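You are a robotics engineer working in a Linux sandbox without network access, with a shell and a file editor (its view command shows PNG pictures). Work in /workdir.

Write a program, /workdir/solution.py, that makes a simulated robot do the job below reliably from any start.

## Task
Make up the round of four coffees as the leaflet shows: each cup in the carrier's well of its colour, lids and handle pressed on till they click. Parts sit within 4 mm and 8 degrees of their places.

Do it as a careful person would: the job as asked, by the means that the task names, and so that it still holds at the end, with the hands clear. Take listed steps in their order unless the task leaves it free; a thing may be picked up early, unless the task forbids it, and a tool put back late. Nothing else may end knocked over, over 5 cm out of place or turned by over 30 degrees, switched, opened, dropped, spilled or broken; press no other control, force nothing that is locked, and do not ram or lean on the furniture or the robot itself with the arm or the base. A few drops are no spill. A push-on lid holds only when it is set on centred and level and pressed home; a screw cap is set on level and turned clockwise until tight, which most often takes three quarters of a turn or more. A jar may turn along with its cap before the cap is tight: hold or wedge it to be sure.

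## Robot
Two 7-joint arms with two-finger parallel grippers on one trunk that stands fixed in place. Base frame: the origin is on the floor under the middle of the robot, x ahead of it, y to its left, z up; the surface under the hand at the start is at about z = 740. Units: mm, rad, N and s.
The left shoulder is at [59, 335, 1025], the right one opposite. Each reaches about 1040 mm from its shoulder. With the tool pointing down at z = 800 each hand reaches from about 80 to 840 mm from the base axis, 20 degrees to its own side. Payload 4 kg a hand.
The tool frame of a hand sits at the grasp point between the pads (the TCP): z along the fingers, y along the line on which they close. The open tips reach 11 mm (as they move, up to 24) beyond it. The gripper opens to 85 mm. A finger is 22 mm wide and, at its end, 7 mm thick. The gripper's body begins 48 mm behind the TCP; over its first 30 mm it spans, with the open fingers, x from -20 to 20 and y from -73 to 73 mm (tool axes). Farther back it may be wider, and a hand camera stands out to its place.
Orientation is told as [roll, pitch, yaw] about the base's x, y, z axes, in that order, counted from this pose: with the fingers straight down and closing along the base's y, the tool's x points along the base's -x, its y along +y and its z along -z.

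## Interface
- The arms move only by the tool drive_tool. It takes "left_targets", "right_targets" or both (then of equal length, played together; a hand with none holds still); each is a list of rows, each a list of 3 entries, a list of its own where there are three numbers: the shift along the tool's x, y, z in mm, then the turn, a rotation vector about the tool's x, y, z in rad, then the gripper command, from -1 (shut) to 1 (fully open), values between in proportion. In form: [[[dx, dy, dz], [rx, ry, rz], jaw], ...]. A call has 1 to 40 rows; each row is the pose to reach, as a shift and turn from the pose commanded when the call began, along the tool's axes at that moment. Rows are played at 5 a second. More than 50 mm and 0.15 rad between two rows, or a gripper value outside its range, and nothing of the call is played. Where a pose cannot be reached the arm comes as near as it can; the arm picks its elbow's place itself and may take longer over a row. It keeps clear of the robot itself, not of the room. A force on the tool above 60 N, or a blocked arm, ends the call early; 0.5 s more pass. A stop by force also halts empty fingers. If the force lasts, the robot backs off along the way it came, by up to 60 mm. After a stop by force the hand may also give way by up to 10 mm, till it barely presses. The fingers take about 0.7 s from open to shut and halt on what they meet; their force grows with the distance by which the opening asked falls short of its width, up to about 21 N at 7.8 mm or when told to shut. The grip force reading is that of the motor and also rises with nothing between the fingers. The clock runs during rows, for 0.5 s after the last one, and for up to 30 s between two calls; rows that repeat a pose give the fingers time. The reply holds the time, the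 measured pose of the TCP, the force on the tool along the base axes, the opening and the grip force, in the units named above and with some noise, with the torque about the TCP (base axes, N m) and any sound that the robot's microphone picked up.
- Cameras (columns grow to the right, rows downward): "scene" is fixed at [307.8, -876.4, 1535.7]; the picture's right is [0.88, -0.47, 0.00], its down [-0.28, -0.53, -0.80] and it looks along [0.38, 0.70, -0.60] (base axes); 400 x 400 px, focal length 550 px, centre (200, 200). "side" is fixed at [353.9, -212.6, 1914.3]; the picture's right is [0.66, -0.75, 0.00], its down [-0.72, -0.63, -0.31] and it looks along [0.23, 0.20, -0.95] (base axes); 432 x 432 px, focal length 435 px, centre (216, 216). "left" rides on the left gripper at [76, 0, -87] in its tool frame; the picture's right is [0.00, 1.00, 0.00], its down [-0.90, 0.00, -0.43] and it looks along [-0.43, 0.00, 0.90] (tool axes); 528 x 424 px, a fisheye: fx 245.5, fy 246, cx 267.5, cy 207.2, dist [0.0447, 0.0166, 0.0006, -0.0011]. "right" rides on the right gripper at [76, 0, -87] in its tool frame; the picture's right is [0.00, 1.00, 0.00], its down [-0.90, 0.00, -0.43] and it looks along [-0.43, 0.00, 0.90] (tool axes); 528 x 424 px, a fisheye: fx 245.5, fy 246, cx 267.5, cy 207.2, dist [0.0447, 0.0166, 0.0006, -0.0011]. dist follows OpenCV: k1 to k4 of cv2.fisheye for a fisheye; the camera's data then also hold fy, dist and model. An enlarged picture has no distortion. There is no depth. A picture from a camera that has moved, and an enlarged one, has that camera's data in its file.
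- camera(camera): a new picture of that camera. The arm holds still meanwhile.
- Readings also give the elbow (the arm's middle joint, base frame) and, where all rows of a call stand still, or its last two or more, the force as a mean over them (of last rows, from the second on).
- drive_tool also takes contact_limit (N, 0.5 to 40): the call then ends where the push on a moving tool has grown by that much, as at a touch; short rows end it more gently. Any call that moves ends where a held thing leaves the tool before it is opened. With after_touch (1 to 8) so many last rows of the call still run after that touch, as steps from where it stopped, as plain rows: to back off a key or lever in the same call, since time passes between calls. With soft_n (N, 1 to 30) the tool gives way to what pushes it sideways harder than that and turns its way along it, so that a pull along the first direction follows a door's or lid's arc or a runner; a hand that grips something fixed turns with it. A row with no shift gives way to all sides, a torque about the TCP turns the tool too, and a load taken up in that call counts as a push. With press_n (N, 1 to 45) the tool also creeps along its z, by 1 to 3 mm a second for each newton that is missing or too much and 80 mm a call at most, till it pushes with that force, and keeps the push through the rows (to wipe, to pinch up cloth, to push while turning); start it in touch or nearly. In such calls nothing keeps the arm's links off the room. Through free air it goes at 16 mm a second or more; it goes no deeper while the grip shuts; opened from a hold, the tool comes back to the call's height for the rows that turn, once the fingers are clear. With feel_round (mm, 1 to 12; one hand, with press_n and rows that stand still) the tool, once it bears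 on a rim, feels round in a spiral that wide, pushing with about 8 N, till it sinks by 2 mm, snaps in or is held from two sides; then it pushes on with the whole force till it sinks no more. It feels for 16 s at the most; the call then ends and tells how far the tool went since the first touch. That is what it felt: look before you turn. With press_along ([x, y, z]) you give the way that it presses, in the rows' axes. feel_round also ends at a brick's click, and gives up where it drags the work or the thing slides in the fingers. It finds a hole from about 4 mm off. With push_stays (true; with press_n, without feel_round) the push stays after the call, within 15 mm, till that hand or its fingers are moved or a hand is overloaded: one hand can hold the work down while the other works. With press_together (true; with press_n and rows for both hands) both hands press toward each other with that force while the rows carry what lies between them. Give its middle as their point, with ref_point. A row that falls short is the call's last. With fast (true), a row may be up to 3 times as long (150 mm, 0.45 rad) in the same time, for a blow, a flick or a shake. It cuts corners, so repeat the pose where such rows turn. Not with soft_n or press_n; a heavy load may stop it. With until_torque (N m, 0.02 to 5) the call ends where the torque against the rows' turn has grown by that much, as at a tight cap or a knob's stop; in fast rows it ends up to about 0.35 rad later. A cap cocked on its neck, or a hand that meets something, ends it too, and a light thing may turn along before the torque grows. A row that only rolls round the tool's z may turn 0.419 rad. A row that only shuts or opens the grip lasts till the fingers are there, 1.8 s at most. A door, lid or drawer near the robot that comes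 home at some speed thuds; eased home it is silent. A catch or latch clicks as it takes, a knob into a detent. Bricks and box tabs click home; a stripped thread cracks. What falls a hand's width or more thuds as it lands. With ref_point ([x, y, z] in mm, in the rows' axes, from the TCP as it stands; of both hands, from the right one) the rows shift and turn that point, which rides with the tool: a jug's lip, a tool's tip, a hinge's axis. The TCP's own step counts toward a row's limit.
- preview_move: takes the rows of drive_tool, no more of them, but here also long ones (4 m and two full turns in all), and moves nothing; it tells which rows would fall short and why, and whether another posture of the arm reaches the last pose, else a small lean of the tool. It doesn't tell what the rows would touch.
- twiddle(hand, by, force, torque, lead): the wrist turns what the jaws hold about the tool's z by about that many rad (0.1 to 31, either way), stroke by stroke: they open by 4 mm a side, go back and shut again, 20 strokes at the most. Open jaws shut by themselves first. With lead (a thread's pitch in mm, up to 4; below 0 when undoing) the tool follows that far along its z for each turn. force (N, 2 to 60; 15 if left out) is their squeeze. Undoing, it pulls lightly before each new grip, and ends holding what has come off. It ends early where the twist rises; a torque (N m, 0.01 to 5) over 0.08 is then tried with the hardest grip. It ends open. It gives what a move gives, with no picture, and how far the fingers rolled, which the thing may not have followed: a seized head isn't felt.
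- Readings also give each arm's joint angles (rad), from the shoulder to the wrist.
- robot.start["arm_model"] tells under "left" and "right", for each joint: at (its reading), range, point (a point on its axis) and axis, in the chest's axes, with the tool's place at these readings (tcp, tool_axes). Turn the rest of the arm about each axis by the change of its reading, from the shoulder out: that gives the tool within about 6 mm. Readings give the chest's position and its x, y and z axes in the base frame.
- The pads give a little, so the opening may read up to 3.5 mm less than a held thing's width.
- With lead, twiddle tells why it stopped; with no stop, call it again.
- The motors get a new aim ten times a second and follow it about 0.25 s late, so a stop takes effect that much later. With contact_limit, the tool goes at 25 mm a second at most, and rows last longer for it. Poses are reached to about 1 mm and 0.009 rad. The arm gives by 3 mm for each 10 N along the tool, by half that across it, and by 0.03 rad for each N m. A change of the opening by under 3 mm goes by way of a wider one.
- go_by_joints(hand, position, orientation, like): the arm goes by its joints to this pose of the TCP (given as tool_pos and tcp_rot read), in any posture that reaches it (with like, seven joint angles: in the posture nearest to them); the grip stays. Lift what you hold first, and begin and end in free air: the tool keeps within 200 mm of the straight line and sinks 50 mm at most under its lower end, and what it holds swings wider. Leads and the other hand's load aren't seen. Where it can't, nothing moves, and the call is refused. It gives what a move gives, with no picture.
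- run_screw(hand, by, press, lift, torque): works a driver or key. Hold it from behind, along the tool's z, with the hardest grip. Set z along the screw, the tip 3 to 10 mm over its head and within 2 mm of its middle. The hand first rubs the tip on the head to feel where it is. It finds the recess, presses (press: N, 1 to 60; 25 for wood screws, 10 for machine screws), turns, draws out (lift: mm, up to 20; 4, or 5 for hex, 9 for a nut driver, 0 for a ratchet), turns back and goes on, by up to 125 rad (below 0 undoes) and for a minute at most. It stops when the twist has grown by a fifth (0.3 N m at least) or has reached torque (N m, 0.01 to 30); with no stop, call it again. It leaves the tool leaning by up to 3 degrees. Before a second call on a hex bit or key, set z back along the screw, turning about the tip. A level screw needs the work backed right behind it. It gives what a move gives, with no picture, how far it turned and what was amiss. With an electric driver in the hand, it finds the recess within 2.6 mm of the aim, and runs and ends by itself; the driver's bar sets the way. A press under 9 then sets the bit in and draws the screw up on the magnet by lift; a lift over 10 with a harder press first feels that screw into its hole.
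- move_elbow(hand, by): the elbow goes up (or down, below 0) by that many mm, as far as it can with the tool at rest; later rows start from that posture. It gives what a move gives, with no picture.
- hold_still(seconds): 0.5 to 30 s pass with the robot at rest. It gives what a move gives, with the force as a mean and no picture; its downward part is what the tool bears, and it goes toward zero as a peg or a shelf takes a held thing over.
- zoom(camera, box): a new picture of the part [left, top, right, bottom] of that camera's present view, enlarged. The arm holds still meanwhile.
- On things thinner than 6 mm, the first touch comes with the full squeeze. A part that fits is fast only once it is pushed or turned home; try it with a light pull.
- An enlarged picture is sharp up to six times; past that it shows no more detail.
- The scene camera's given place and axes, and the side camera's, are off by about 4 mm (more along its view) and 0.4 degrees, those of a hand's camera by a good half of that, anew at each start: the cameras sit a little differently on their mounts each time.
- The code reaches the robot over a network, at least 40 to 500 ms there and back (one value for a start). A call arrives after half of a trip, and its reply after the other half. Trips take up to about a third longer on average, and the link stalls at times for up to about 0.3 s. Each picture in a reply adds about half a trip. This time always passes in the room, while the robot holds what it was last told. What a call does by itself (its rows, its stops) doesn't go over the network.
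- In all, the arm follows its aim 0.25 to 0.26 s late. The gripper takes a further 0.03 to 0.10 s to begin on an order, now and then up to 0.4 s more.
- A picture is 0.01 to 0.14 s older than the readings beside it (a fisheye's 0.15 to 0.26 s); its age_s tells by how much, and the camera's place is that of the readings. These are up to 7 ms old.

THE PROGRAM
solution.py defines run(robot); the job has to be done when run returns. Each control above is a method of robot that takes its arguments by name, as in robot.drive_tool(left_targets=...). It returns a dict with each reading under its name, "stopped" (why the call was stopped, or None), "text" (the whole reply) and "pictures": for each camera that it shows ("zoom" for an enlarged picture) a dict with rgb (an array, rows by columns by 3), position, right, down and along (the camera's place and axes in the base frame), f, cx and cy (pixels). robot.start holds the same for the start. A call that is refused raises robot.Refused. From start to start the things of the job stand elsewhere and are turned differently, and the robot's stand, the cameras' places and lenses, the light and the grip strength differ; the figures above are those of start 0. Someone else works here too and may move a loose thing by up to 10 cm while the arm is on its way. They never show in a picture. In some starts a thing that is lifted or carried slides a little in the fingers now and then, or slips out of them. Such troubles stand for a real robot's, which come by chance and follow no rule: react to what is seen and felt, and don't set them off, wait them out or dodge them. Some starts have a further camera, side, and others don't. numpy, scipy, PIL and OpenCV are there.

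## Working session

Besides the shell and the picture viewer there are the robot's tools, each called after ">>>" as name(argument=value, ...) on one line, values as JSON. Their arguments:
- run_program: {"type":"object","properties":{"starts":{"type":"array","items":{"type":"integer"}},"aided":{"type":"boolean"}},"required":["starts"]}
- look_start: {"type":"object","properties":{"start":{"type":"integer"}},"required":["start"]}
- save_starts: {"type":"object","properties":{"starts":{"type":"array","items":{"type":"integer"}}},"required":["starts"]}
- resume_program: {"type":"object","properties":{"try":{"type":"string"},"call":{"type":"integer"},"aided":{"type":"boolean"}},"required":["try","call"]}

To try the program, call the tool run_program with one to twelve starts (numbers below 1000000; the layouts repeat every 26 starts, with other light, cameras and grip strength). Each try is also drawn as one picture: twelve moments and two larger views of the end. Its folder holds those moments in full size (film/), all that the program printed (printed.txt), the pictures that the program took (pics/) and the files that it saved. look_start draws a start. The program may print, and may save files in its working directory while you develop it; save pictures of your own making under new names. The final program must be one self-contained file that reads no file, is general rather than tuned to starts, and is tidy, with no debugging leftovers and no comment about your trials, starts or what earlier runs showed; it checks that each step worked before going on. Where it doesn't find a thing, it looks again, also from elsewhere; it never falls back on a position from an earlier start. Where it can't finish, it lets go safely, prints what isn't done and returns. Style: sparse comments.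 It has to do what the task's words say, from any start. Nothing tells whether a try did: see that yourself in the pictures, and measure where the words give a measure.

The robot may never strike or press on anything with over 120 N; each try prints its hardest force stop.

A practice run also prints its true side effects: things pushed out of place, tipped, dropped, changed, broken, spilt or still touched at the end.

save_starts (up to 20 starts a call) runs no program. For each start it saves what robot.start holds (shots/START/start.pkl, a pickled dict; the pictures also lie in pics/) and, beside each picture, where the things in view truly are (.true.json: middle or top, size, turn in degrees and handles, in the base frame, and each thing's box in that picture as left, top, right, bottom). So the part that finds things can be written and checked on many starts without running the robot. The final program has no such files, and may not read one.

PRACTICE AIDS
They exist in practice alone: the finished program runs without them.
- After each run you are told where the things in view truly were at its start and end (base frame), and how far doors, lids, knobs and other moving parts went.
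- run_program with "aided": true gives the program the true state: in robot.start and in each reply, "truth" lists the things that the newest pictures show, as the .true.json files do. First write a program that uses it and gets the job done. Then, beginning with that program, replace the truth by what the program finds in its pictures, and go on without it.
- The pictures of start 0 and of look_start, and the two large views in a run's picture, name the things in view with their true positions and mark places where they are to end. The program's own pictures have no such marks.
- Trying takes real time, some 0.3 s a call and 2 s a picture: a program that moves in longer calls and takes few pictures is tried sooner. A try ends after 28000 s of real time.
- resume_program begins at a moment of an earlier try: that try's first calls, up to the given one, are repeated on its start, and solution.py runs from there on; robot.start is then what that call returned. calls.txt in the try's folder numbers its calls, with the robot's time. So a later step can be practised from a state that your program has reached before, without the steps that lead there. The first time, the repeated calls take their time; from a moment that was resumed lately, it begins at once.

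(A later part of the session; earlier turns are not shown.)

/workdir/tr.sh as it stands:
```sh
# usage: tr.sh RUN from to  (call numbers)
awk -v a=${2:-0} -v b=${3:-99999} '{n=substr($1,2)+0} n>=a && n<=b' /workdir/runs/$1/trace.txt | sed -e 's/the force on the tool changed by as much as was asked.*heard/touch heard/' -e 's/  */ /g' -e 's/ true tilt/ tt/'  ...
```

```bash
cd /workdir && n=$(grep -m1 "==== flipped" runs/048_start44/trace.txt | sed 's/\[\([0-9]*\).*/\1/'); W=170 sh tr.sh 048_start44 $n 560 | grep -v "measure\|seated\|pic\|stayed\| at " | cut -c1-140
```

```text
[256 464s] ==== flipped
[256 464s] == cover cpu 27
[272 490s] jaw 0 -> 57.4 grip 36.1 (749.7 -419.5 760.8) F (0.1 0.1 -0.8)
[275 496s] hold sup 0.99/71 (-0.3 0.3 12.4) open 57.4 lid (749.2 -420.3 842.3) tilt 0.0 ERR (0.2 -0.3 0.3) tt 1 yaw -73.0
[279 502s] hold sup 0.60/0 (-0.3 0.3 12.4) open 57.4 lid (635.0 -32.6 845.8) tilt 0.5 ERR (0.0 -0.6 -0.2) tt 1 yaw -40.0
[285 512s] hold sup 0.40/0 (-0.3 0.3 12.4) open 57.4 lid (654.6 -83.3 820.3) tilt 0.5 ERR (-0.4 -0.3 0.3) tt 1 yaw -40.0
[288 520s]  row 7 (right hand): touch  (656.3 -84.3 816.3) F (0.9 -0.8 -0.6) open 57.4
[288 520s] inserted (0.3 0.1 1.6)
[289 522s]  row 7 (right hand): touch heard: snap (656.7 -83.7 815.0) F (-0.4 -0.8 1.0) open 57.4
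[290 523s] pressed True (656.8 -83.6 814.9) F (-0.7 -0.8 0.2)
[291 525s] jaw 70.0 -> 69.8 grip 0.0 (656.9 -83.6 813.7) F (0.0 -0.2 0.8)
[291 525s] == cover cpu 33
[305 548s] jaw 0 -> 57.3 grip 35.9 (545.4 -384.6 760.2) F (-0.1 -0.1 0.3)
[308 553s] hold sup 1.00/72 (0.7 -0.3 12.2) open 57.3 lid (545.7 -383.0 843.3) tilt 0.0 ERR (0.7 1.0 0.3) tt 0 yaw 107.0
[312 559s] hold sup 0.97/66 (0.7 -0.3 12.5) open 57.3 lid (556.0 -83.0 841.7) tilt 0.1 ERR (0.0 1.0 -0.3) tt 0 yaw 140.0
[318 567s] hold sup 0.85/72 (1.4 -0.1 11.9) open 57.3 lid (578.0 -32.8 817.3) tilt 0.1 ERR (1.0 1.2 0.3) tt 0 yaw 140.0
[323 574s]  row 6 (right hand): touch  (576.9 -33.4 815.9) F (-0.2 -0.4 1.3) open 57.3
[323 574s] inserted (-0.3 0.3 1.7)
[324 576s]  row 7 (right hand): touch heard: snap (578.3 -32.5 815.2) F (-0.8 0.1 1.2) open 57.3
[325 577s] pressed True (577.5 -32.3 815.0) F (0.9 -0.8 2.9)
[326 579s] jaw 70.0 -> 70.0 grip 0.1 (577.3 -33.0 814.5) F (0.1 -0.2 -0.7)
[326 579s] == cover cpu 36
[338 600s] jaw 0 -> 56.7 grip 36.0 (725.2 -221.8 761.2) F (0.2 0.5 3.5)
[341 606s] hold sup 0.88/69 (-0.1 0.0 12.9) open 56.7 lid (725.1 -221.2 843.7) tilt 180.0 ERR (0.1 -0.2 0.7) tt 180 yaw 178.0
[341 606s] == hand_over right cpu 36
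[349 624s] jaw 0 -> 56.8 grip 35.9 (448.9 13.2 999.5) F (0.2 0.1 -1.3)
[350 626s] jaw 73.0 -> 73.6 grip 0.0 (448.7 -12.6 999.2) F (-1.1 -0.3 0.1)
[357 642s] hold sup 0.96/70 (0.3 0.2 13.1) open 56.8 lid (597.1 88.2 843.1) tilt 0.2 ERR (0.1 0.2 -0.9) tt 0 yaw 171.0
[363 649s] hold sup 0.86/70 (1.1 -0.0 12.2) open 56.8 lid (627.4 42.6 818.9) tilt 0.2 ERR (0.4 -0.4 -0.1) tt 0 yaw 171.0
[366 654s]  row 6 (left hand): touch  (627.9 44.2 816.4) F (-0.4 0.4 0.5) open 56.8
[366 654s] inserted (0.6 -0.5 1.9)
[367 657s]  row 7 (left hand): touch heard: snap (628.9 43.7 815.1) F (-0.9 0.3 1.3) open 56.8
[368 658s] pressed True (628.1 44.1 815.3) F (0.2 -0.3 2.1)
[369 660s] jaw 70.0 -> 70.9 grip 0.0 (627.5 44.3 814.5) F (-0.2 -1.5 -0.2)
[369 660s] == cover cpu 38
[376 672s] find handle False 
[383 686s] jaw 0 -> 57.2 grip 35.7 (554.4 -224.9 760.3) F (0.7 0.5 0.7)
[386 691s] hold sup 1.00/72 (-0.3 -0.1 12.6) open 57.2 lid (554.0 -224.4 843.3) tilt 180.0 ERR (-0.0 0.6 -0.7) tt 180 yaw 5.0
[386 691s] == hand_over right cpu 40
[396 715s] jaw 0 -> 57.1 grip 35.6 (447.7 15.2 1000.5) F (-1.7 0.9 0.8)
[397 716s] jaw 73.0 -> 72.7 grip 0.0 (447.4 -11.9 999.4) F (0.1 -0.7 0.5)
[404 731s] hold sup 0.79/48 (-4.1 0.2 17.9) open 57.1 lid (646.7 -5.3 837.9) tilt 0.3 ERR (-2.3 -0.3 -3.1)!! tt 0 yaw 6.0
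[411 740s] hold sup 0.84/77 (-3.7 0.2 17.4) open 57.1 lid (703.6 -6.1 817.0) tilt 0.3 ERR (-2.4 -0.1 -3.0)!! tt 0 yaw 6.0
[415 746s]  row 5 (left hand): touch  (706.5 -6.3 823.8) F (-0.4 -0.2 0.4) open 57.1
[415 746s] inserted (0.7 -0.1 3.7)
[416 748s] pressed False (707.7 -6.4 819.8) F (-2.5 1.2 14.8)
[416 748s] SETBACK the lid of the green cup did not click
[418 752s] == cover cpu 41
[422 756s] hold sup 0.68/51 (-1.5 0.4 14.7) open 57.1 lid (652.4 4.1 845.1) tilt 0.3 ERR (-0.6 0.1 0.1) tt 10 yaw -5.0
[428 764s] hold sup 0.60/0 (-1.5 0.4 14.7) open 57.1 lid (704.6 -5.6 816.8) tilt 0.3 ERR (-1.4 -0.6 -0.2) tt 10 yaw -5.0
[430 770s]  row 5 (left hand): touch  (704.7 -5.1 822.4) F (0.2 -0.1 1.0) open 57.1
[434 775s]  row 5 (left hand): touch  (702.2 -5.7 821.9) F (-0.6 0.0 0.0) open 57.1
[438 781s]  row 5 (left hand): touch  (706.9 -6.7 821.8) F (0.1 -1.3 1.2) open 57.1
[444 789s]  row 5 (left hand): touch  (703.7 -7.4 821.9) F (0.5 0.2 1.2) open 57.1
[451 797s]  row 4 (left hand): touch  (705.0 -3.9 825.0) F (-0.1 0.0 -0.3) open 57.1
[452 798s] SETBACK the lid did not go into its place
[454 802s] == cover cpu 44
[458 805s] hold sup 0.71/0 (-1.5 0.4 14.7) open 57.1 lid (650.4 5.2 843.6) tilt 0.2 ERR (-0.6 0.2 0.6) tt 9 yaw -5.0
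[464 813s] hold sup 0.63/0 (-1.5 0.4 14.7) open 57.1 lid (703.8 -5.5 817.8) tilt 0.2 ERR (-1.2 -0.5 -0.2) tt 9 yaw -5.0
[466 820s]  row 5 (left hand): touch  (703.7 -4.7 821.9) F (-0.4 0.2 0.2) open 57.1
[473 829s]  row 4 (left hand): touch  (701.3 -4.1 822.4) F (1.2 -1.5 1.1) open 57.1
[480 838s]  row 5 (left hand): touch  (705.6 -5.5 821.6) F (-0.1 -0.3 0.9) open 57.1
[483 842s]  row 5 (left hand): touch  (703.0 -6.2 821.6) F (-0.4 -0.5 1.1) open 57.1
[486 846s]  row 3 (left hand): touch  (704.2 -3.5 825.9) F (1.1 -0.2 0.3) open 57.1
[487 847s] SETBACK the lid did not go into its place
[489 851s] == put_back left cpu 48
[492 859s]  row 21 (left hand): touch  (552.7 -223.4 765.9) F (-0.6 0.0 -0.2) open 57.1
[493 861s] jaw 70.0 -> 70.1 grip 0.1 (552.5 -223.2 766.2) F (-0.5 0.6 -1.4)
[494 863s] == cover cpu 48
[500 873s] find lid True (554.6 -225.6 747.8)
[514 895s] jaw 0 -> 57.3 grip 36.1 (554.8 -224.8 762.1) F (-0.4 0.1 -0.1)
[517 901s] hold sup 0.99/75 (-1.2 0.0 14.1) open 57.3 lid (555.7 -225.0 844.8) tilt 0.0 ERR (0.7 -1.0 -0.2) tt 0 yaw -29.0
[521 906s] hold sup 0.87/44 (-4.3 0.1 16.0) open 57.3 lid (644.9 -4.4 841.5) tilt 0.4 ERR (-2.1 -0.4 -2.5)!! tt 0 yaw 27.0
[528 917s] hold sup 0.84/75 (-3.4 -0.1 15.4) open 57.3 lid (703.6 -5.3 819.1) tilt 0.4 ERR (-1.4 -0.3 -1.9) tt 0 yaw 27.0
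[534 925s]  row 7 (right hand): touch  (706.3 -5.7 818.1) F (-0.2 -0.4 0.8) open 57.3
[534 925s] inserted (0.6 0.3 0.1)
[535 928s]  row 7 (right hand): touch heard: snap (707.0 -5.3 816.5) F (0.6 -0.8 1.6) open 57.3
[536 929s] pressed True (706.5 -5.5 816.2) F (0.6 0.8 2.0)
[537 931s] jaw 70.0 -> 70.1 grip 0.1 (705.8 -6.4 815.3) F (-0.6 0.2 -0.5)
[537 931s] == stand_handle cpu 50
[542 937s] find handle True (417.6 -106.9 748.0)
[553 957s] jaw 0 -> 16.2 grip 35.7 (414.6 -187.1 768.1) F (-0.1 0.8 -0.6)
[556 963s] hold sup 0.96/76 (-57.9 0.1 61.0) open 16.2 handle (415.5 -166.1 842.2) tilt 90.0 ERR (0.5 1.9 -0.8) tt 90 yaw -3.0
[560 970s] hold sup 0.96/79 (-57.8 -0.2 60.8) open 16.2 handle (515.8 -86.4 881.5) tilt 43.6 ERR (-0.2 -0.4 -1.5) tt 44 yaw 118.0
```

```bash
cd /workdir && ls; cat build.sh; wc -l dev/*.py; ls tmp | head -100
```

```text
bak
build.sh
dev
mont.py
pics
runs
shots
solution.py
start0
tmp
tr.sh
trace.txt
cd /workdir; cat dev/[1-4][0-9]_*.py > solution.py; [ "$1" = final ] || cat dev/90_debug.py >> solution.py; python3 -m pyflakes solution.py 2>/dev/null; python3 -c "import solution"; wc -l solution.py
  274 dev/10_core.py
   98 dev/20_view.py
  260 dev/22_things.py
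  108 dev/24_fit.py
  191 dev/26_search.py
  208 dev/30_plan.py
  419 dev/40_job.py
   80 dev/90_debug.py
   55 dev/base.py
   21 dev/cam.py
   31 dev/collect1.py
   27 dev/collect2.py
   69 dev/data.py
    6 dev/ed.py
 1847 total
014_start12.png
014_start5.png
a.png
ab.sh
b.png
b.py
c.py
c1.py
c2.py
c3.py
c4.py
c5.py
cal.pkl
cups.py
cyc.sh
ev.py
ev2.py
ev3.py
ev4.py
exp_c.py
exp_e.py
exp_l.py
exp_t.py
flip.sh
flip_t.py
g1.py
g2.py
h.py
h2.py
k.py
mk.sh
mv.py
p.py
p2.py
res.py
res_t.py
s.py
s2.py
sl.py
sol_mod.py
st.py
t.py
t2.py
t3.py
u1.py
u2.py
u3.py
u4.py
u5.py
v.py
```

```bash
cd /workdir && cat dev/10_core.py dev/20_view.py
```

```text
"""Makes up the coffee round: four cups into their wells, four lids, then the handle.

Lengths are in mm and angles in rad, in the base frame unless a name says otherwise.
"""
from collections import namedtuple
from contextlib import suppress
from itertools import islice

import cv2
import numpy as np
from scipy.optimize import least_squares
from scipy.spatial import ConvexHull
from scipy.spatial.transform import Rotation

UP = np.array([0.0, 0.0, 1.0])
FINGERS_DOWN = np.diag([-1.0, 1.0, -1.0])
SIDE = {'left': 1, 'right': -1}
FULL_OPENING = 85.0

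Pose = namedtuple('Pose', 'p R')


class Setback(Exception):
    """A step did not work out; it may be tried again after a new look."""


def turn(vector):
    return Rotation.from_rotvec(vector).as_matrix()


def turn_of(matrix):
    return Rotation.from_matrix(matrix).as_rotvec()


def spin(yaw):
    return turn(np.multiply.outer(yaw, UP))


def wrap(angle, period=2 * np.pi):
    return (angle + period / 2) % period - period / 2


def unit(v):
    return v / np.maximum(np.linalg.norm(v, axis=-1, keepdims=True), 1e-9)


def aim(yaw, tilt=0.0):
    """Tool axes. A positive tilt takes the camera under the hand, a negative one over it."""
    return spin(yaw) @ turn(np.multiply.outer(tilt, [0.0, -1.0, 0.0])) @ FINGERS_DOWN


def yaw_of(R):
    return np.arctan2(-R[..., 0, 1], R[..., 1, 1])


def shifted(pose, by):
    return Pose(pose.p + by, pose.R)


def backed(tool, by):
    return shifted(tool, -by * tool.R[..., 2])


def upturned(pose):
    return pose.R[2, 2] < -0.7


def compose(a, b):
    return Pose(a.p + (a.R @ b.p[..., None])[..., 0], a.R @ b.R)


def inverse(a):
    return Pose(-a.R.T @ a.p, a.R.T)


def place(pose, points):
    return points @ np.swapaxes(pose.R, -1, -2) + pose.p[..., None, :]


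def sweep(a, b, yaw_change=None, least=2):
    """Closely spaced poses from a to b, turning about the vertical by yaw_change."""
    if yaw_change is None:
        yaw_change = wrap(yaw_of(b.R) - yaw_of(a.R))
    rest = turn_of(a.R.T @ spin(-yaw_change) @ b.R)
    count = least + int(max(np.linalg.norm(b.p - a.p) / 8, (abs(yaw_change) + np.linalg.norm(rest)) / 0.05))
    t = np.linspace(0, 1, count)
    return Pose(a.p + np.outer(t, b.p - a.p), spin(t * yaw_change) @ a.R @ turn(np.outer(t, rest)))


def pick(path, index):
    return Pose(path.p[index], path.R[index])


def paced(path, step, swing=0.125, ramp=2):
    """Poses along a path, one for each row, with a soft start and end."""
    angles = np.linalg.norm(turn_of(np.swapaxes(path.R[:-1], 1, 2) @ path.R[1:]), axis=1)
    lengths = np.linalg.norm(np.diff(path.p, axis=0), axis=1)
    reached = np.concatenate([[0], np.cumsum(np.maximum(lengths / step, angles / swing) + 1e-9)])
    speeds = np.convolve(np.ones(int(np.ceil(reached[-1]))), np.ones(ramp))
    at = np.interp(np.cumsum(speeds) / speeds.sum() * reached[-1], reached, np.arange(len(reached)))
    i = np.minimum(at.astype(int), len(reached) - 2)
    t = (at - i)[:, None]
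    return Pose(path.p[i] + t * (path.p[i + 1] - path.p[i]),
                path.R[i] @ turn(t * turn_of(np.swapaxes(path.R[i], 1, 2) @ path.R[i + 1])))


def tip_length(opening):
    """How far the fingertips reach beyond the TCP."""
    return np.sqrt(57.15 ** 2 - (opening / 2 - 5.5) ** 2) - 32.6


def box_corners(xs, ys, zs):
    return np.array([[x, y, z] for x in xs for y in ys for z in zs], float)


def hand_blocks(opening):
    """The fingers and the palm as convex blocks of eight corners, in tool axes."""
    half, tip = opening / 2, tip_length(opening)
    blocks = [box_corners((-20, 20), (-38, 38), (-80, -48))]
    for s in (-1, 1):
        blocks.append(box_corners((-11, 11), (s * half, s * (half + 7)), (tip - 38, tip)))
        for low, high in (((13.5, half + 7, half + 11, tip - 24), (13.5, half - 2, half + 25, tip - 44)),
                          ((14.0, half + 10, half + 26, tip - 44), (14.0, 38, 72, -78)),
                          ((19.5, half - 3, half + 11, tip - 42), (19.5, 6, 20, -80))):
            blocks.append(np.array([[x * end[0], s * y, end[3]]
                                    for x in (-1, 1) for end in (low, high) for y in end[1:3]]))
    return blocks


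class Link:
    """The connection to the robot; keeps the newest readings and counts clicks."""

    def __init__(self, robot):
        self.robot = robot
        self.readings = dict(robot.start)
        self.clicks = 0

    def call(self, control, **arguments):
        try:
            reply = getattr(self.robot, control)(**arguments)
        except self.robot.Refused as refusal:
            raise Setback(f'{control} was refused: {refusal}') from None
        self.readings.update(reply)
        sound = str(reply.get('heard', ''))
        self.clicks += 'snap' in sound or 'click' in sound
        return reply


class Arm:
    def __init__(self, link, name):
        self.link, self.name, self.side = link, name, SIDE[name]
        model = link.readings['arm_model'][name]
        points = np.array(model['point'])
        self.shoulder = points[1] + link.readings['chest position']
        self.upper_arm = np.linalg.norm(points[3] - points[1])
        self.forearm = np.linalg.norm(points[5] - points[3])
        self.hand_length = np.linalg.norm(model['tcp'] - points[5])
        self.ordered = self.pose
        self.jaw = min(self.opening, FULL_OPENING)
        self.mount_error, self.calibrated = np.zeros(6), False
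        self.resting_place = Pose(np.array([470.0, 540.0 * self.side, 1080.0]), aim(np.pi + 0.4 * self.side))
        self.load = self.hold = self.taken_from = None
        self.setbacks = 0

    def reading(self, what):
        return np.array(self.link.readings[f'{self.name}_{what}'], float)

    @property
    def pose(self):
        return Pose(self.reading('tool_pos'),
                    Rotation.from_euler('xyz', self.reading('tcp_rot')).as_matrix() @ FINGERS_DOWN)

    @property
    def opening(self):
        return float(self.reading('opening'))

    @property
    def lost_load(self):
        return self.load is not None and self.opening < self.load.WIDTH - 8

    def posture(self, poses):
        """With the elbow up: spare reach, joints 5, 6 and 7."""
        x, y, z = np.moveaxis(poses.R, -1, 0)
        span = poses.p - self.hand_length * z - self.shoulder
        d = np.linalg.norm(span, axis=-1, keepdims=True)
        out = span / d
        lift = unit(UP - out * out[..., 2:])
        along = np.clip((self.forearm ** 2 + d ** 2 - self.upper_arm ** 2) / (2 * d * self.forearm), -1, 1)
        forearm = along * out - np.sqrt(1 - along ** 2) * lift
        hinge = np.cross(lift, out)
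        spare = np.minimum(self.upper_arm + self.forearm - d[..., 0], d[..., 0] - 290)
        twist = np.arctan2((z * hinge).sum(-1), (z * np.cross(hinge, forearm)).sum(-1))
        bend = np.arccos(np.clip((forearm * z).sum(-1), -1, 1))
        roll = -self.side * np.arctan2((forearm * y).sum(-1), (forearm * x).sum(-1))
        return spare, twist, bend, roll

    def strain(self, poses):
        """A cost for awkward postures, infinite for those out of reach."""
        spare, twist, bend, roll = self.posture(poses)
        within = (spare > 10) & (bend > 0.3) & (bend < 1.92) & (abs(twist) < 1.9) & (abs(roll) < 2.75)
        cost = sum(np.maximum(excess, 0) ** 2 for excess in (
            (45 - spare) / 35, (0.7 - bend) / 0.35, (bend - 1.7) / 0.25, (abs(twist) - 1.2) / 0.7,
            (abs(roll) - 1.7) / 0.7))
        return np.where(within, cost, np.inf)

    def rows(self, poses):
        start = self.ordered
        shifts, turns = (poses.p - start.p) @ start.R, turn_of(start.R.T @ poses.R)
        for i in range(1, len(turns)):
            other_way = turns[i] - 2 * np.pi * unit(turns[i])
            if np.linalg.norm(other_way - turns[i - 1]) < np.linalg.norm(turns[i] - turns[i - 1]):
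                turns[i] = other_way
        jaw = float(np.clip(2 * self.jaw / FULL_OPENING - 1, -1, 1))
        return [[shift.tolist(), vector.tolist(), jaw] for shift, vector in zip(shifts, turns)]

    def can_follow(self, path):
        """Asks the robot itself whether the path is within its reach."""
        marks = np.unique(np.linspace(0, len(path.p) - 1, min(38, len(path.p))).round().astype(int))
        reply = self.link.call('preview_move', **{f'{self.name}_targets': self.rows(pick(path, marks))})
        return 'fall short' not in reply['text']

    def play(self, poses, **options):
        """Plays one row for each pose. Returns False if a touch ended the move early."""
        while len(poses.p):
            far = np.linalg.norm(turn_of(self.ordered.R.T @ poses.R), axis=1) > 2.9
            count = min(40, np.argmax(far) if far.any() else len(far))
            part, poses = pick(poses, slice(count)), pick(poses, slice(count, None))
            reply = self.link.call('drive_tool', **{f'{self.name}_targets': self.rows(part)}, **options)
            if 'out of reach' in reply['text']:
                self.ordered = self.pose
                raise Setback(f'the {self.name} arm fell short')
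            if reply['stopped']:
                self.ordered = self.pose
                return False
            self.ordered = pick(part, -1)
        return True

    def follow(self, path, step=45, ramp=2):
        if not self.play(paced(path, step, ramp=ramp)):
            raise Setback(f'the {self.name} hand was stopped on its way')
        if np.linalg.norm(self.pose.p - self.ordered.p) > 4:
            self.ordered = self.pose

    def move(self, pose, step=45):
        self.follow(sweep(self.ordered, pose), step)

    def rise(self, by, step=25):
        self.move(shifted(self.ordered, by * UP), step)

    def go_by_joints(self, pose, like):
        angles = Rotation.from_matrix(pose.R @ FINGERS_DOWN).as_euler('xyz')
        self.link.call('go_by_joints', hand=self.name, position=pose.p.tolist(), orientation=angles.tolist(), like=like)
        self.ordered = self.pose

    def feel(self, by, limit, step=5):
        """Moves slowly till the push grows by limit. Returns True if it did."""
        path = sweep(self.ordered, shifted(self.ordered, by))
        return not self.play(paced(path, step, ramp=1), contact_limit=limit)

    def set_jaw(self, opening):
        self.jaw = opening
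        self.play(pick(sweep(self.ordered, self.ordered), [0, 0, 0]))

    def settle(self, pose, point=np.zeros(3), tolerance=0.5):
        """Corrects the arm's sag and friction till a point on the tool is where pose has it."""
        self.move(pose, 20)
        for _ in range(4):
            now = self.pose
            miss = pose.p + pose.R @ point - now.p - now.R @ point
            lean = turn_of(pose.R @ now.R.T)
            if np.linalg.norm(miss * [1, 1, 0.5]) < tolerance and np.linalg.norm(lean) < 0.012:
                break
            R = turn(0.8 * lean) @ self.ordered.R
            self.play(Pose((self.ordered.p + 0.8 * miss + (self.ordered.R - R) @ point)[None], R[None]))


COLOURS = ('red', 'green', 'blue', 'yellow')
# Hue, its spread and the saturation from which a colour counts.
TINTS = {'red': (0.0, 0.42, 0.2), 'green': (2.45, 0.6, 0.12), 'blue': (3.8, 0.5, 0.22), 'yellow': (0.85, 0.35, 0.22)}
NOMINAL_TABLE = 740.0
CAMERA_MOUNT = np.array([76.0, 0.0, -87.0])


def ramp(value, start, end):
    return np.clip((value - start) / (end - start), 0, 1)


def grid(xs, ys, zs):
    return np.stack(np.meshgrid(xs, ys, zs), -1).reshape(-1, 3).astype(float)


class View:
    """One picture with its camera. Colours are taken relative to the table's."""

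    def __init__(self, picture, arm=None, white=None):
        self.data, self.arm = picture, arm
        self.rgb = np.asarray(picture['rgb'], np.float32)
        axes = Rotation.from_matrix(np.array([picture[k] for k in ('right', 'down', 'along')]).T).as_matrix()
        self.given = Pose(np.array(picture['position'], float), axes)
        self.blocked = np.zeros(self.rgb.shape[:2], np.uint8)
        if picture.get('model') == 'fisheye':
            rows, columns = np.indices(self.blocked.shape)
            self.blocked[np.hypot(columns - picture['cx'], rows - picture['cy']) > 1.12 * picture['f']] = 1
        if arm:
            self.tool = arm.pose
            self.given = Pose(self.tool.p + self.tool.R @ CAMERA_MOUNT, axes)
            self.block_hand(arm.opening)
        self.white = self.table_colour() if white is None else white
        self.channels = self.split()

    @property
    def camera(self):
        if not self.arm:
            return self.given
        return compose(self.given, Pose(self.arm.mount_error[:3], turn(self.arm.mount_error[3:])))

    def project(self, points):
        camera, data = self.camera, self.data
        local = (points - camera.p) @ camera.R
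        if data.get('model') == 'fisheye':
            radius = np.hypot(local[..., 0], local[..., 1]) + 1e-9
            angle = np.minimum(np.arctan2(radius, local[..., 2]), 1.7)
            scale = angle * np.polyval([*data['dist'][::-1], 1], angle ** 2) / radius
        else:
            scale = 1 / np.maximum(local[..., 2], 1e-3)
        focal = [data['f'], data.get('fy', data['f'])]
        return local[..., :2] * scale[..., None] * focal + [data['cx'] - 0.5, data['cy'] - 0.5]

    def block_hand(self, opening):
        grow = max(1, round(self.data['f'] * 0.022))
        for block in hand_blocks(opening):
            outline = np.concatenate([block, (block[:, None] + block[None]).reshape(-1, 3) / 2])
            pixels = np.clip(self.project(place(self.tool, outline)), -5000, 5000)
            hull = cv2.convexHull(pixels.round().astype(np.int32))
            cv2.fillConvexPoly(self.blocked, hull, 1)
            cv2.polylines(self.blocked, [hull], True, 1, 2 * grow)

    def read(self, image, pixels, outside=0):
        flat = np.asarray(pixels, np.float32).reshape(-1, 2)
        padded = np.concatenate([flat, np.zeros((-len(flat) % 512 or 512, 2), np.float32)]).reshape(-1, 512, 2)
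        values = cv2.remap(image, padded, None, cv2.INTER_LINEAR, borderMode=cv2.BORDER_CONSTANT, borderValue=outside)
        return values.reshape(-1, *image.shape[2:])[:len(flat)].reshape(*pixels.shape[:-1], *image.shape[2:])

    def sees(self, pixels):
        return self.read(self.blocked, pixels, 1) == 0

    def table_colour(self):
        pixels = self.project(grid(np.arange(330, 850, 8), np.arange(-500, 500, 8), NOMINAL_TABLE))
        colours = self.read(self.rgb, pixels[self.sees(pixels)])
        if len(colours) < 50:
            colours = self.rgb.reshape(-1, 3)
        return np.median(colours[colours.sum(1) >= np.quantile(colours.sum(1), 0.4)], axis=0) + 1e-3

    def split(self):
        """Contrasts for finding edges, and shares from 0 to 1 for telling what is where."""
        r, g, b = np.moveaxis(self.rgb / self.white, -1, 0).astype(np.float32)
        grey = (r + g + b) / 3
        channels = {'grey': grey, 'bright': np.max([r, g, b], axis=0),
                    'red': r - g, 'green': 2 * (g - r), 'blue': b - r, 'yellow': (r + g) / 2 - b}
        u, v = r - (g + b) / 2, 0.866 * (g - b)
        saturation, hue = np.hypot(u, v) / (grey + 0.2), np.arctan2(v, u)
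        for colour, (middle, spread, least) in TINTS.items():
            channels['is ' + colour] = (ramp(saturation, 0.75 * least, 1.25 * least)
                                        * ramp(abs(wrap(hue - middle)), spread + 0.1, spread - 0.1))
        channels['coloured'] = np.max([channels['is ' + colour] for colour in COLOURS], axis=0)
        channels['plain'] = 1 - channels['coloured']
        channels['dark'] = ramp(grey, 0.78, 0.58) * channels['plain']
        channels['pale'] = ramp(grey, 0.55, 0.75) * channels['plain']
        channels['light'] = cv2.blur(grey, (9, 9))
        channels['burnt'] = np.float32(self.rgb[..., 1] > 244)
        channels['bare'] = cv2.erode(ramp(grey, 0.62, 0.8) * channels['plain'], np.ones((4, 4)))
        return channels
```

```bash
cd /workdir && cat dev/22_things.py dev/24_fit.py
```

```text
YAWS = np.linspace(0, 2 * np.pi, 32, endpoint=False)

Edge = namedtuple('Edge', 'points outward channel profile trust', defaults=[1.0])
Probe = namedtuple('Probe', 'points normals channel')


def circle(radius, z=0.0, count=32, at=(0, 0)):
    angles = np.linspace(0, 2 * np.pi, count, endpoint=False)
    return np.stack([at[0] + radius * np.cos(angles), at[1] + radius * np.sin(angles), np.full(count, z)], 1)


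def lathe(*profile, count=32, at=(0, 0)):
    return np.concatenate([circle(radius, z, count, at) for radius, z in profile])


def ring_probe(channel, profile, count, rise, at=(0, 0)):
    """Points round an axis whose surface faces outward, and upward by rise."""
    return Probe(lathe(*profile, count=count, at=at), unit(lathe(*[(1, rise)] * len(profile), count=count)), channel)


def facing_out(points, tangents, centre, eye):
    across = unit(np.cross(tangents, points - eye))
    return across * np.sign(((points - centre) * across).sum(1, keepdims=True))


def ring_edge(radius, z, eye, at=(0, 0)):
    points, centre = circle(radius, z, 48, at), np.array([*at, z])
    return points, facing_out(points, np.cross(UP, points - centre), centre, eye)


def off_axis(points, eye, z):
    """How far from the axis the eye's rays through the points pass the height z."""
    return np.linalg.norm((points + (eye - points) * (z - points[:, 2:]) / (eye[2] - points[:, 2:]))[:, :2], axis=1)


class Solid:
    """A convex piece of a thing."""

    def __init__(self, points):
        self.points, self.centre = points, points.mean(0)
        self.radius = np.linalg.norm(points - self.centre, axis=1).max()
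        self.planes = np.unique(ConvexHull(points).equations.round(4), axis=0)

    def distance(self, points):
        return (points @ self.planes[:, :3].T + self.planes[:, 3]).max(-1)

    def overlaps(self, points, eye, behind=False):
        """Which points it hides from the eye; with behind, also those that it lies behind."""
        start = self.planes[:, :3] @ eye + self.planes[:, 3] + 0.3
        rate = (points - eye) @ self.planes[:, :3].T + 1e-9
        enter = np.where(rate < 0, -start / rate, 0).max(-1)
        leave = np.where(rate > 0, -start / rate, 9 if behind else 1).min(-1)
        return enter < leave

    def outline(self, eye, spacing=2.5):
        axes = np.linalg.svd((self.centre - eye)[None])[2]
        local = (self.points - eye) @ axes.T
        corners = self.points[cv2.convexHull(np.float32(1000 * local[:, 1:] / local[:, :1]), returnPoints=False)[:, 0]]
        sides = np.roll(corners, -1, axis=0) - corners
        ends = np.cumsum(np.linalg.norm(np.cross(sides, axes[0]), axis=1))
        at = np.interp(np.arange(spacing / 2, ends[-1], spacing), [0, *ends], np.arange(len(ends) + 1))
        side = at.astype(int)
        points = corners[side] + (at - side)[:, None] * sides[side]
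        return points, facing_out(points, sides[side], self.centre, eye)


def grip_at(R, edge, corner, width):
    """The tool pose that has an edge of the shut fingertips, given by its x, at corner."""
    return Pose(corner - R @ [edge, 0, tip_length(width)], R)


class Thing:
    """Something on the table. Its shape is given in its own frame, with z along its axis.

    levels: the heights over the table at which its origin may rest; stances: how it may stand there.
    marks: what a picture shows round its origin in any stance; turned_marks: what depends on the stance.
    leeway: how far a fit may shift and turn it. grips: tool poses in its frame, each with a cost.
    PLAY: how far it usually swings between the pads, leans toward one of them and rolls about its axis.
    Heights over its seat: at ENTRY it meets the seat's rim, under SEATED it is in, and it is lowered to DEPTH,
    or till the push is TOUCH. NUDGES: at how many spots that is tried.
    """
    solids, marks, turned_marks, grips = [], [], [], []
    levels, stances, symmetries, overturns = [0], np.eye(3)[None], np.eye(3)[None], []
    SIDESTEP, LEAST_SUPPORT = 55.0, 0.45

    def __init__(self, name, pose=None):
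        self.name, self.pose, self.sure = name, pose, False

    @property
    def points(self):
        return np.concatenate([solid.points for solid in self.solids])

    def silhouette(self, eye, solids, spacing=2.5):
        parts = []
        for solid in solids:
            points, outward = solid.outline(eye, spacing)
            free = np.ones(len(points), bool)
            for other in self.solids:
                if other is not solid:
                    free &= ~other.overlaps(points + np.multiply.outer([0, 2], outward), eye, behind=True).any(0)
            parts.append((points[free], outward[free]))
        return [np.concatenate(part) for part in zip(*parts)]

    def edges(self, eye):
        return [Edge(*self.silhouette(eye, self.solids), 'bright', 'rise')]

    def perches(self, scene):
        """Places off the table where its origin may be."""
        return np.zeros((0, 3))

    def merges_with(self, other):
        """Whether its outline is lost in front of the other thing."""
        return False

    def hides(self, points, eye, behind=False):
        points, eye = (points - self.pose.p) @ self.pose.R, (eye - self.pose.p) @ self.pose.R
        return np.any([solid.overlaps(points, eye, behind) for solid in self.solids], axis=0)

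    def distance(self, points, within=40):
        points = (points - self.pose.p) @ self.pose.R
        distances = np.full(points.shape[:-1], float(within))
        for solid in self.solids:
            near = ((points - solid.centre) ** 2).sum(-1) < (solid.radius + within) ** 2
            distances[near] = np.minimum(distances[near], solid.distance(points[near]))
        return distances


class Carrier(Thing):
    """Origin on the table, under the socket; the handle's bar belongs along x."""
    CORNERS = dict(zip(COLOURS, np.array([(-1, 1), (1, 1), (-1, -1), (1, -1)])))
    WELLS = {colour: 45.8 * corner for colour, corner in CORNERS.items()}
    FLOOR, WELL_TOP, SOCKET_FLOOR = 6.5, 31.0, 10.0
    plate = Solid(np.concatenate([lathe((34.8, 0), (34.8, 6), at=49.2 * corner) for corner in CORNERS.values()]))
    wells = {colour: Solid(lathe((27.8, 6), (27.3, 31), at=at)) for colour, at in WELLS.items()}
    solids = [plate, Solid(lathe((11.3, 6), (11.3, 26))), *wells.values()]
    marks = [[Probe(circle(15, 25, 5), UP, 'dark')], [Probe(circle(66, 25, 23), UP, 'coloured')]]
    turned_marks = [[ring_probe('is ' + colour, [(25.5, 26)], 7, 0.5, at) for colour, at in WELLS.items()],
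                    [ring_probe('dark', [(50, 6), (75, 6)], 4, 0.8)],
                    [Probe(np.concatenate(grid(93, (-35, 0, 35), 0) @ spin(np.arange(4) * np.pi / 2)), UP, 'pale')]]
    stances = spin(np.arange(0, 2 * np.pi, 0.13))
    leeway = (6, 6, 3, 0, 0, 0.1)

    def edges(self, eye):
        edges = [Edge(*self.silhouette(eye, [self.plate]), 'grey', 'rise')]
        for colour, well in self.wells.items():
            edges.append(Edge(*well.outline(eye), colour, 'fall'))
            edges.append(Edge(*ring_edge(22.4, self.WELL_TOP, eye, self.WELLS[colour]), 'bright', 'rise'))
        return edges


class Cup(Thing):
    """Origin in the middle of the rim."""
    HEIGHT, WIDTH, OPENING, RELEASE = 54.0, 51.0, 76.0, 66.0
    ENTRY, SEATED, DEPTH, TOUCH, NUDGES = 24.5, 13.0, -4.0, 2.5, 1
    PLAY = (0, 0.03, 0)
    solids = [Solid(lathe((18.2, -52), (26, -1)))]
    levels, symmetries = [54, 71], spin(YAWS)
    leeway = (6, 6, 8, 0, 0, 0)
    # High on the pads the rim is held securely; the fingertips then land on the well just before the cup does.
    grips = [(Pose(12 * aim(0, -tilt)[:, 2], aim(0, -tilt)), 1.5 * tilt) for tilt in (0, 0.15, 0.3, 0.45, 0.6, 0.75)]

    def __init__(self, colour, pose=None):
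        super().__init__(f'{colour} cup', pose)
        self.colour = colour
        self.marks = [[ring_probe('is ' + colour, [(21.5, -25)], 6, -0.3)],
                      [ring_probe('is ' + colour, [(23, -10), (18, -42)], 9, -0.3)],
                      [Probe(circle(14, 0, 6), UP, 'plain')], [Probe(circle(50, -25, 8), UP, 'plain')]]

    def edges(self, eye):
        points, outward = self.solids[0].outline(eye)
        wall = (points[:, 2] < -6) & (off_axis(points, eye, 0) > 28)
        coffee, ashore = ring_edge(21.5, -21.6, eye)
        through_mouth = off_axis(coffee, eye, 0) < 22.5
        near, onto_near = ring_edge(24.25, -1, eye)
        far, onto_far = ring_edge(24.5, 0, eye)
        over_coffee, over_wall = off_axis(near, eye, -21.6) < 20, off_axis(far, eye, -10) > 25.5
        return [Edge(*ring_edge(25.9, -0.5, eye), 'grey', 'ridge', 0.4),
                Edge(near[over_coffee], onto_near[over_coffee], 'grey', 'rise', 1.3),
                Edge(far[over_wall], onto_far[over_wall], 'grey', 'rise'),
                Edge(points[wall], outward[wall], self.colour, 'fall'),
                Edge(coffee[through_mouth], ashore[through_mouth], 'grey', 'rise', 0.4)]

    def perches(self, scene):
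        if not scene.carrier.pose:
            return super().perches(scene)
        return scene.well(self) + grid((-4, 0, 4), (-4, 0, 4), 0)


class Lid(Thing):
    """Origin in its middle. One that has fallen may lie upside down."""
    WIDTH, OPENING, RELEASE, LEAST_SUPPORT, OVER_RIM = 57.0, 73.0, 70.0, 0.62, 1.8
    ENTRY, SEATED, DEPTH, TOUCH, NUDGES = 6.0, 4.0, -6.0, 2.5, 5
    PLAY = (0, 0, 0)
    solids = [Solid(lathe((28.1, -7.8), (28.25, 0.2))), Solid(lathe((25.4, 0.2), (24.45, 7.8)))]
    marks = [[Probe(circle(10, 2, 3), UP, 'dark')], [Probe(circle(23, 0, 10), UP, 'dark')],
             [ring_probe('pale', [(38, -7.8)], 14, 0.8)]]
    levels, symmetries, overturns = [7.8], spin(YAWS), [np.diag([-1.0, 1.0, -1.0])]
    leeway = (6, 6, 5, 0, 0, 0)
    grips = [(grip_at(aim(0, -tilt), -11, np.array([11 - 6 * ramp(tilt, 0, 0.45), 0, -7]), 57), 3 * tilt)
             for tilt in (0, 0.15, 0.3, 0.45, 0.6, 0.75)]

    def edges(self, eye):
        def far_arc(radius, z, profile):
            points, outward = ring_edge(radius, z, eye)
            far = (unit(points * [1, 1, 0]) * unit(eye - points)).sum(1) < -0.2
            return Edge(points[far], outward[far], 'grey', profile)

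        return [*super().edges(eye), far_arc(19.3, 7.8, 'rise') if eye[2] > 0 else far_arc(26.3, -1, 'fall')]

    def perches(self, scene):
        rims = [cup.pose.p for cup in scene.riders if isinstance(cup, Cup)]
        return np.reshape(rims, (-1, 3)) + self.OVER_RIM * UP

    def merges_with(self, other):
        return isinstance(other, (Lid, Handle))


class Handle(Thing):
    """Origin at the pin's tip; the bar lies along x. Lying on the table, y points up."""
    WIDTH, OPENING, RELEASE, BAR_OPENING, LEAST_SUPPORT, SIDESTEP = 16.0, 36.0, 30.0, 44.0, 0.62, 0
    ENTRY, SEATED, DEPTH, TOUCH, NUDGES = 16.0, 10.0, 2.0, 4.0, 11
    PLAY = (0.04, 0, 0.08)
    LYING, FACE = turn([np.pi / 2, 0, 0]), np.array([0.0, 1.0, 0.0])
    solids = [Solid(lathe((5, 0), (6, 1.5), (6, 16))), Solid(lathe((8, 16), (8, 105))),
              Solid(np.concatenate([box_corners((-38 + a, 38 - a), (-8 + b, 8 - b), (105 + c, 121 - c))
                                    for a, b, c in ((0, 3, 3), (3, 0, 3), (3, 3, 0), (1.2, 1.2, 1.2))]))]
    marks = [[Probe(grid(0, 0, 0), FACE, 'dark')], [Probe(circle(17, -4, 8) @ LYING, FACE, 'pale')]]
    turned_marks = [[Probe(grid(0, 0, (20, 50, 80, 110)), FACE, 'dark')],
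                    [Probe(grid((-32, -16, 16, 32), 0, 111), FACE, 'dark')],
                    [Probe(np.concatenate([grid((-19, 19), -4, (5, 35, 65, 88)), grid(0, -4, 130)]), FACE, 'pale')]]
    levels = [8]
    stances = spin(np.arange(0, 2 * np.pi, 0.07)) @ LYING
    leeway = (6, 6, 1.5, 0, 0, 0.08)
    grips = [(grip_at(turn([-np.pi / 2, 0, 0]) @ aim(np.pi / 2, tilt), 11, np.array([0, -6.8, 77]), 16), cost)
             for tilt, cost in ((0.45, 0), (0.56, 0), (0.66, 0.3))]
    bar_grips = [(Pose(113 * UP - 15 * aim(yaw, tilt)[:, 2], aim(yaw, tilt)), 3 * abs(tilt))
                 for yaw in (0, np.pi) for tilt in (-0.4, -0.2, 0, 0.2, 0.4)]

    def edges(self, eye):
        return [Edge(*self.silhouette(eye, self.solids[:1], 1.0), 'bright', 'rise'),
                Edge(*self.silhouette(eye, self.solids[1:]), 'bright', 'rise')]

    def merges_with(self, other):
        return isinstance(other, Lid)


class Leaflet(Thing):
    """Origin in the middle of its lower edge; it leans back along x. Known by its two lowest drawings."""
    SHEET = turn([0, 0.57, 0]).T
    FACE = np.array([-1.0, 0.0, 0.0]) @ SHEET
    solids = [Solid(np.concatenate([grid((-6, 195), (-212, 212), (0, 8)), grid((148, 195), (-212, 212), 268)]))]
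    marks = [[Probe(grid(0, (-115, -90), (33, 57)) @ SHEET, FACE, 'dark')],
             [Probe(grid(0, (-30, 30), (25, 60)) @ SHEET, FACE, 'pale')]]
    turned_marks = [[Probe(grid(0, (-125, -79), (22, 68)) @ SHEET, FACE, 'dark')],
                    [Probe(grid(0, (-150, -54, 0, 45, 165), (20, 45, 70)) @ SHEET, FACE, 'pale'),
                     Probe(grid(0, (-120, -85), (3, 100)) @ SHEET, FACE, 'pale')],
                    [Probe(np.array([[0, 103, 68], [0, 128, 48], [0, 78, 50], [0, 100, 40]]) @ SHEET, FACE, 'dark')]]
    stances = spin(np.arange(-0.4, 0.41, 0.04))


Match = namedtuple('Match', 'view points trust pixels normals scales weights')
Fit = namedtuple('Fit', 'pose support count')


def trace(view, points, outward, edge, reach):
    """Looks across an expected edge, by up to reach, for the real one."""
    at = view.project(points)
    normals = view.project(points + outward) - at
    scales = np.linalg.norm(normals, axis=1) + 1e-6
    normals /= scales[:, None]
    gap = int(np.clip(round(np.median(scales) * (3.2 if edge.profile == 'ridge' else 1.2)), 3, 12))
    spans = np.maximum(reach * scales, 1.8)
    count = int(2 * min(spans.max(), 60)) + 1
    steps = 0.5 * np.arange(-count - gap, count + gap + 1)
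    line = view.read(view.channels[edge.channel], at[:, None] + normals[:, None] * steps[:, None])
    line = cv2.GaussianBlur(line, (0, 0), 1.0 + 0.12 * gap, sigmaY=0.01)
    inside, middle, outside = line[:, :-2 * gap], line[:, gap:-gap], line[:, 2 * gap:]
    if edge.profile == 'ridge':
        response = 2.5 * (middle - np.maximum(inside, outside)) + 0.25 * abs(inside - outside)
    else:
        response = (outside - inside) * (1 if edge.profile == 'rise' else -1)
    steps = steps[gap:-gap]
    peaks = (response[:, 1:-1] >= response[:, :-2]) & (response[:, 1:-1] > response[:, 2:])
    liking = np.where(peaks, response[:, 1:-1], 0) * np.maximum(1 - 0.8 * (steps[1:-1] / spans[:, None]) ** 2, 0)
    best, rows = liking.argmax(1) + 1, np.arange(len(at))
    before, peak, after = (response[rows, best + k] for k in (-1, 0, 1))
    offsets = steps[best] + np.clip(0.25 * (after - before) / (2 * peak - before - after + 1e-9), -0.5, 0.5)
    weights = np.clip(liking.max(1) / (0.1 * np.clip(view.read(view.channels['light'], at), 0.35, 1)) - 0.3, 0, 1)
    seen = view.sees(at - 2 * normals) & view.sees(at + 2 * normals)
    burnt = view.read(view.channels['burnt'], at[:, None] + normals[:, None] * np.c_[[-gap / 2, 0, gap / 2]])
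    seen &= (weights > 0.5) | (burnt.mean(1) < 0.6)
    return at + offsets[:, None] * normals, normals, scales, weights, seen


def match(thing, pose, view, reach, others=()):
    eye = view.camera.p
    found = []
    for edge in thing.edges((eye - pose.p) @ pose.R):
        points, outward = place(pose, edge.points), edge.outward @ pose.R.T
        if len(points):
            *traced, seen = trace(view, points, outward, edge, reach)
            for other in others:
                seen &= ~other.hides(points + outward, eye, behind=thing.merges_with(other))
            found.append([column[seen] for column in (edge.points, np.full(len(seen), edge.trust), *traced)])
    return Match(view, *(np.concatenate(column) for column in zip(*found)))


def misses(found, pose):
    """Distances between the expected and the real edges, in units of what is usual."""
    pixels = ((found.view.project(place(pose, found.points)) - found.pixels) * found.normals).sum(1)
    return pixels / np.hypot(0.3, 0.2 * found.scales)


def softened(found, pose, width):
    error = misses(found, pose) / width
    return found.trust * found.weights * np.sign(error) * np.sqrt(np.log1p(error ** 2))


def support(found, pose):
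    """The share of the expected edges that the picture bears out."""
    return (found.trust * found.weights * (abs(misses(found, pose)) < 2.5)).sum() / (found.trust.sum() + 1e-9)


def moved(pose, change):
    return Pose(pose.p + change[:3], turn(change[3:]) @ pose.R)


def fit(thing, guess, views, leeway, reach=6, others=()):
    """Lays a thing's edges onto those in the views. leeway: how far it may shift (3) and turn (3)."""
    freedoms = np.diag(leeway) if np.ndim(leeway) == 1 else leeway
    freedoms = freedoms[np.any(freedoms, axis=1)]
    amounts = np.zeros(len(freedoms))
    for span in (reach, reach, reach / 2, 2, 1.5):
        matches = [match(thing, moved(guess, amounts @ freedoms), view, span, others) for view in views]

        def residuals(amounts):
            pose = moved(guess, amounts @ freedoms)
            return np.concatenate([amounts, *(softened(found, pose, span / 1.5) for found in matches)])

        amounts = least_squares(residuals, amounts, method='lm', max_nfev=60, xtol=1e-3, ftol=1e-3).x
    pose = moved(guess, amounts @ freedoms)
    return Fit(pose, min(support(found, pose) for found in matches), sum(len(found.points) for found in matches))


def calibrate(arm, carrier, views, others, height_doubt):
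    """Finds how the hand's camera really sits, from views of the carrier from several sides."""
    spread = np.array([2.5, 2.5, 4, 0.005, 0.005, 0.005, 20, 20, height_doubt, 0.2])
    guess = Pose(np.array([*carrier.pose.p[:2], NOMINAL_TABLE]), carrier.pose.R)

    def apply(amounts):
        values = amounts * spread
        arm.mount_error = values[:6]
        return moved(guess, np.array([*values[6:9], 0, 0, values[9]]))

    amounts = np.zeros(len(spread))
    for span in (7, 5, 3, 2, 1.5):
        pose = apply(amounts)
        matches = [match(carrier, pose, view, span, others) for view in views]

        def residuals(amounts):
            pose = apply(amounts)
            return np.concatenate([3 * amounts, *(softened(found, pose, span / 1.5) for found in matches)])

        amounts = least_squares(residuals, amounts, method='lm', max_nfev=150, xtol=1e-3, ftol=1e-4).x
    pose = apply(amounts)
    return Fit(pose, min(support(found, pose) for found in matches), sum(len(found.points) for found in matches))
```

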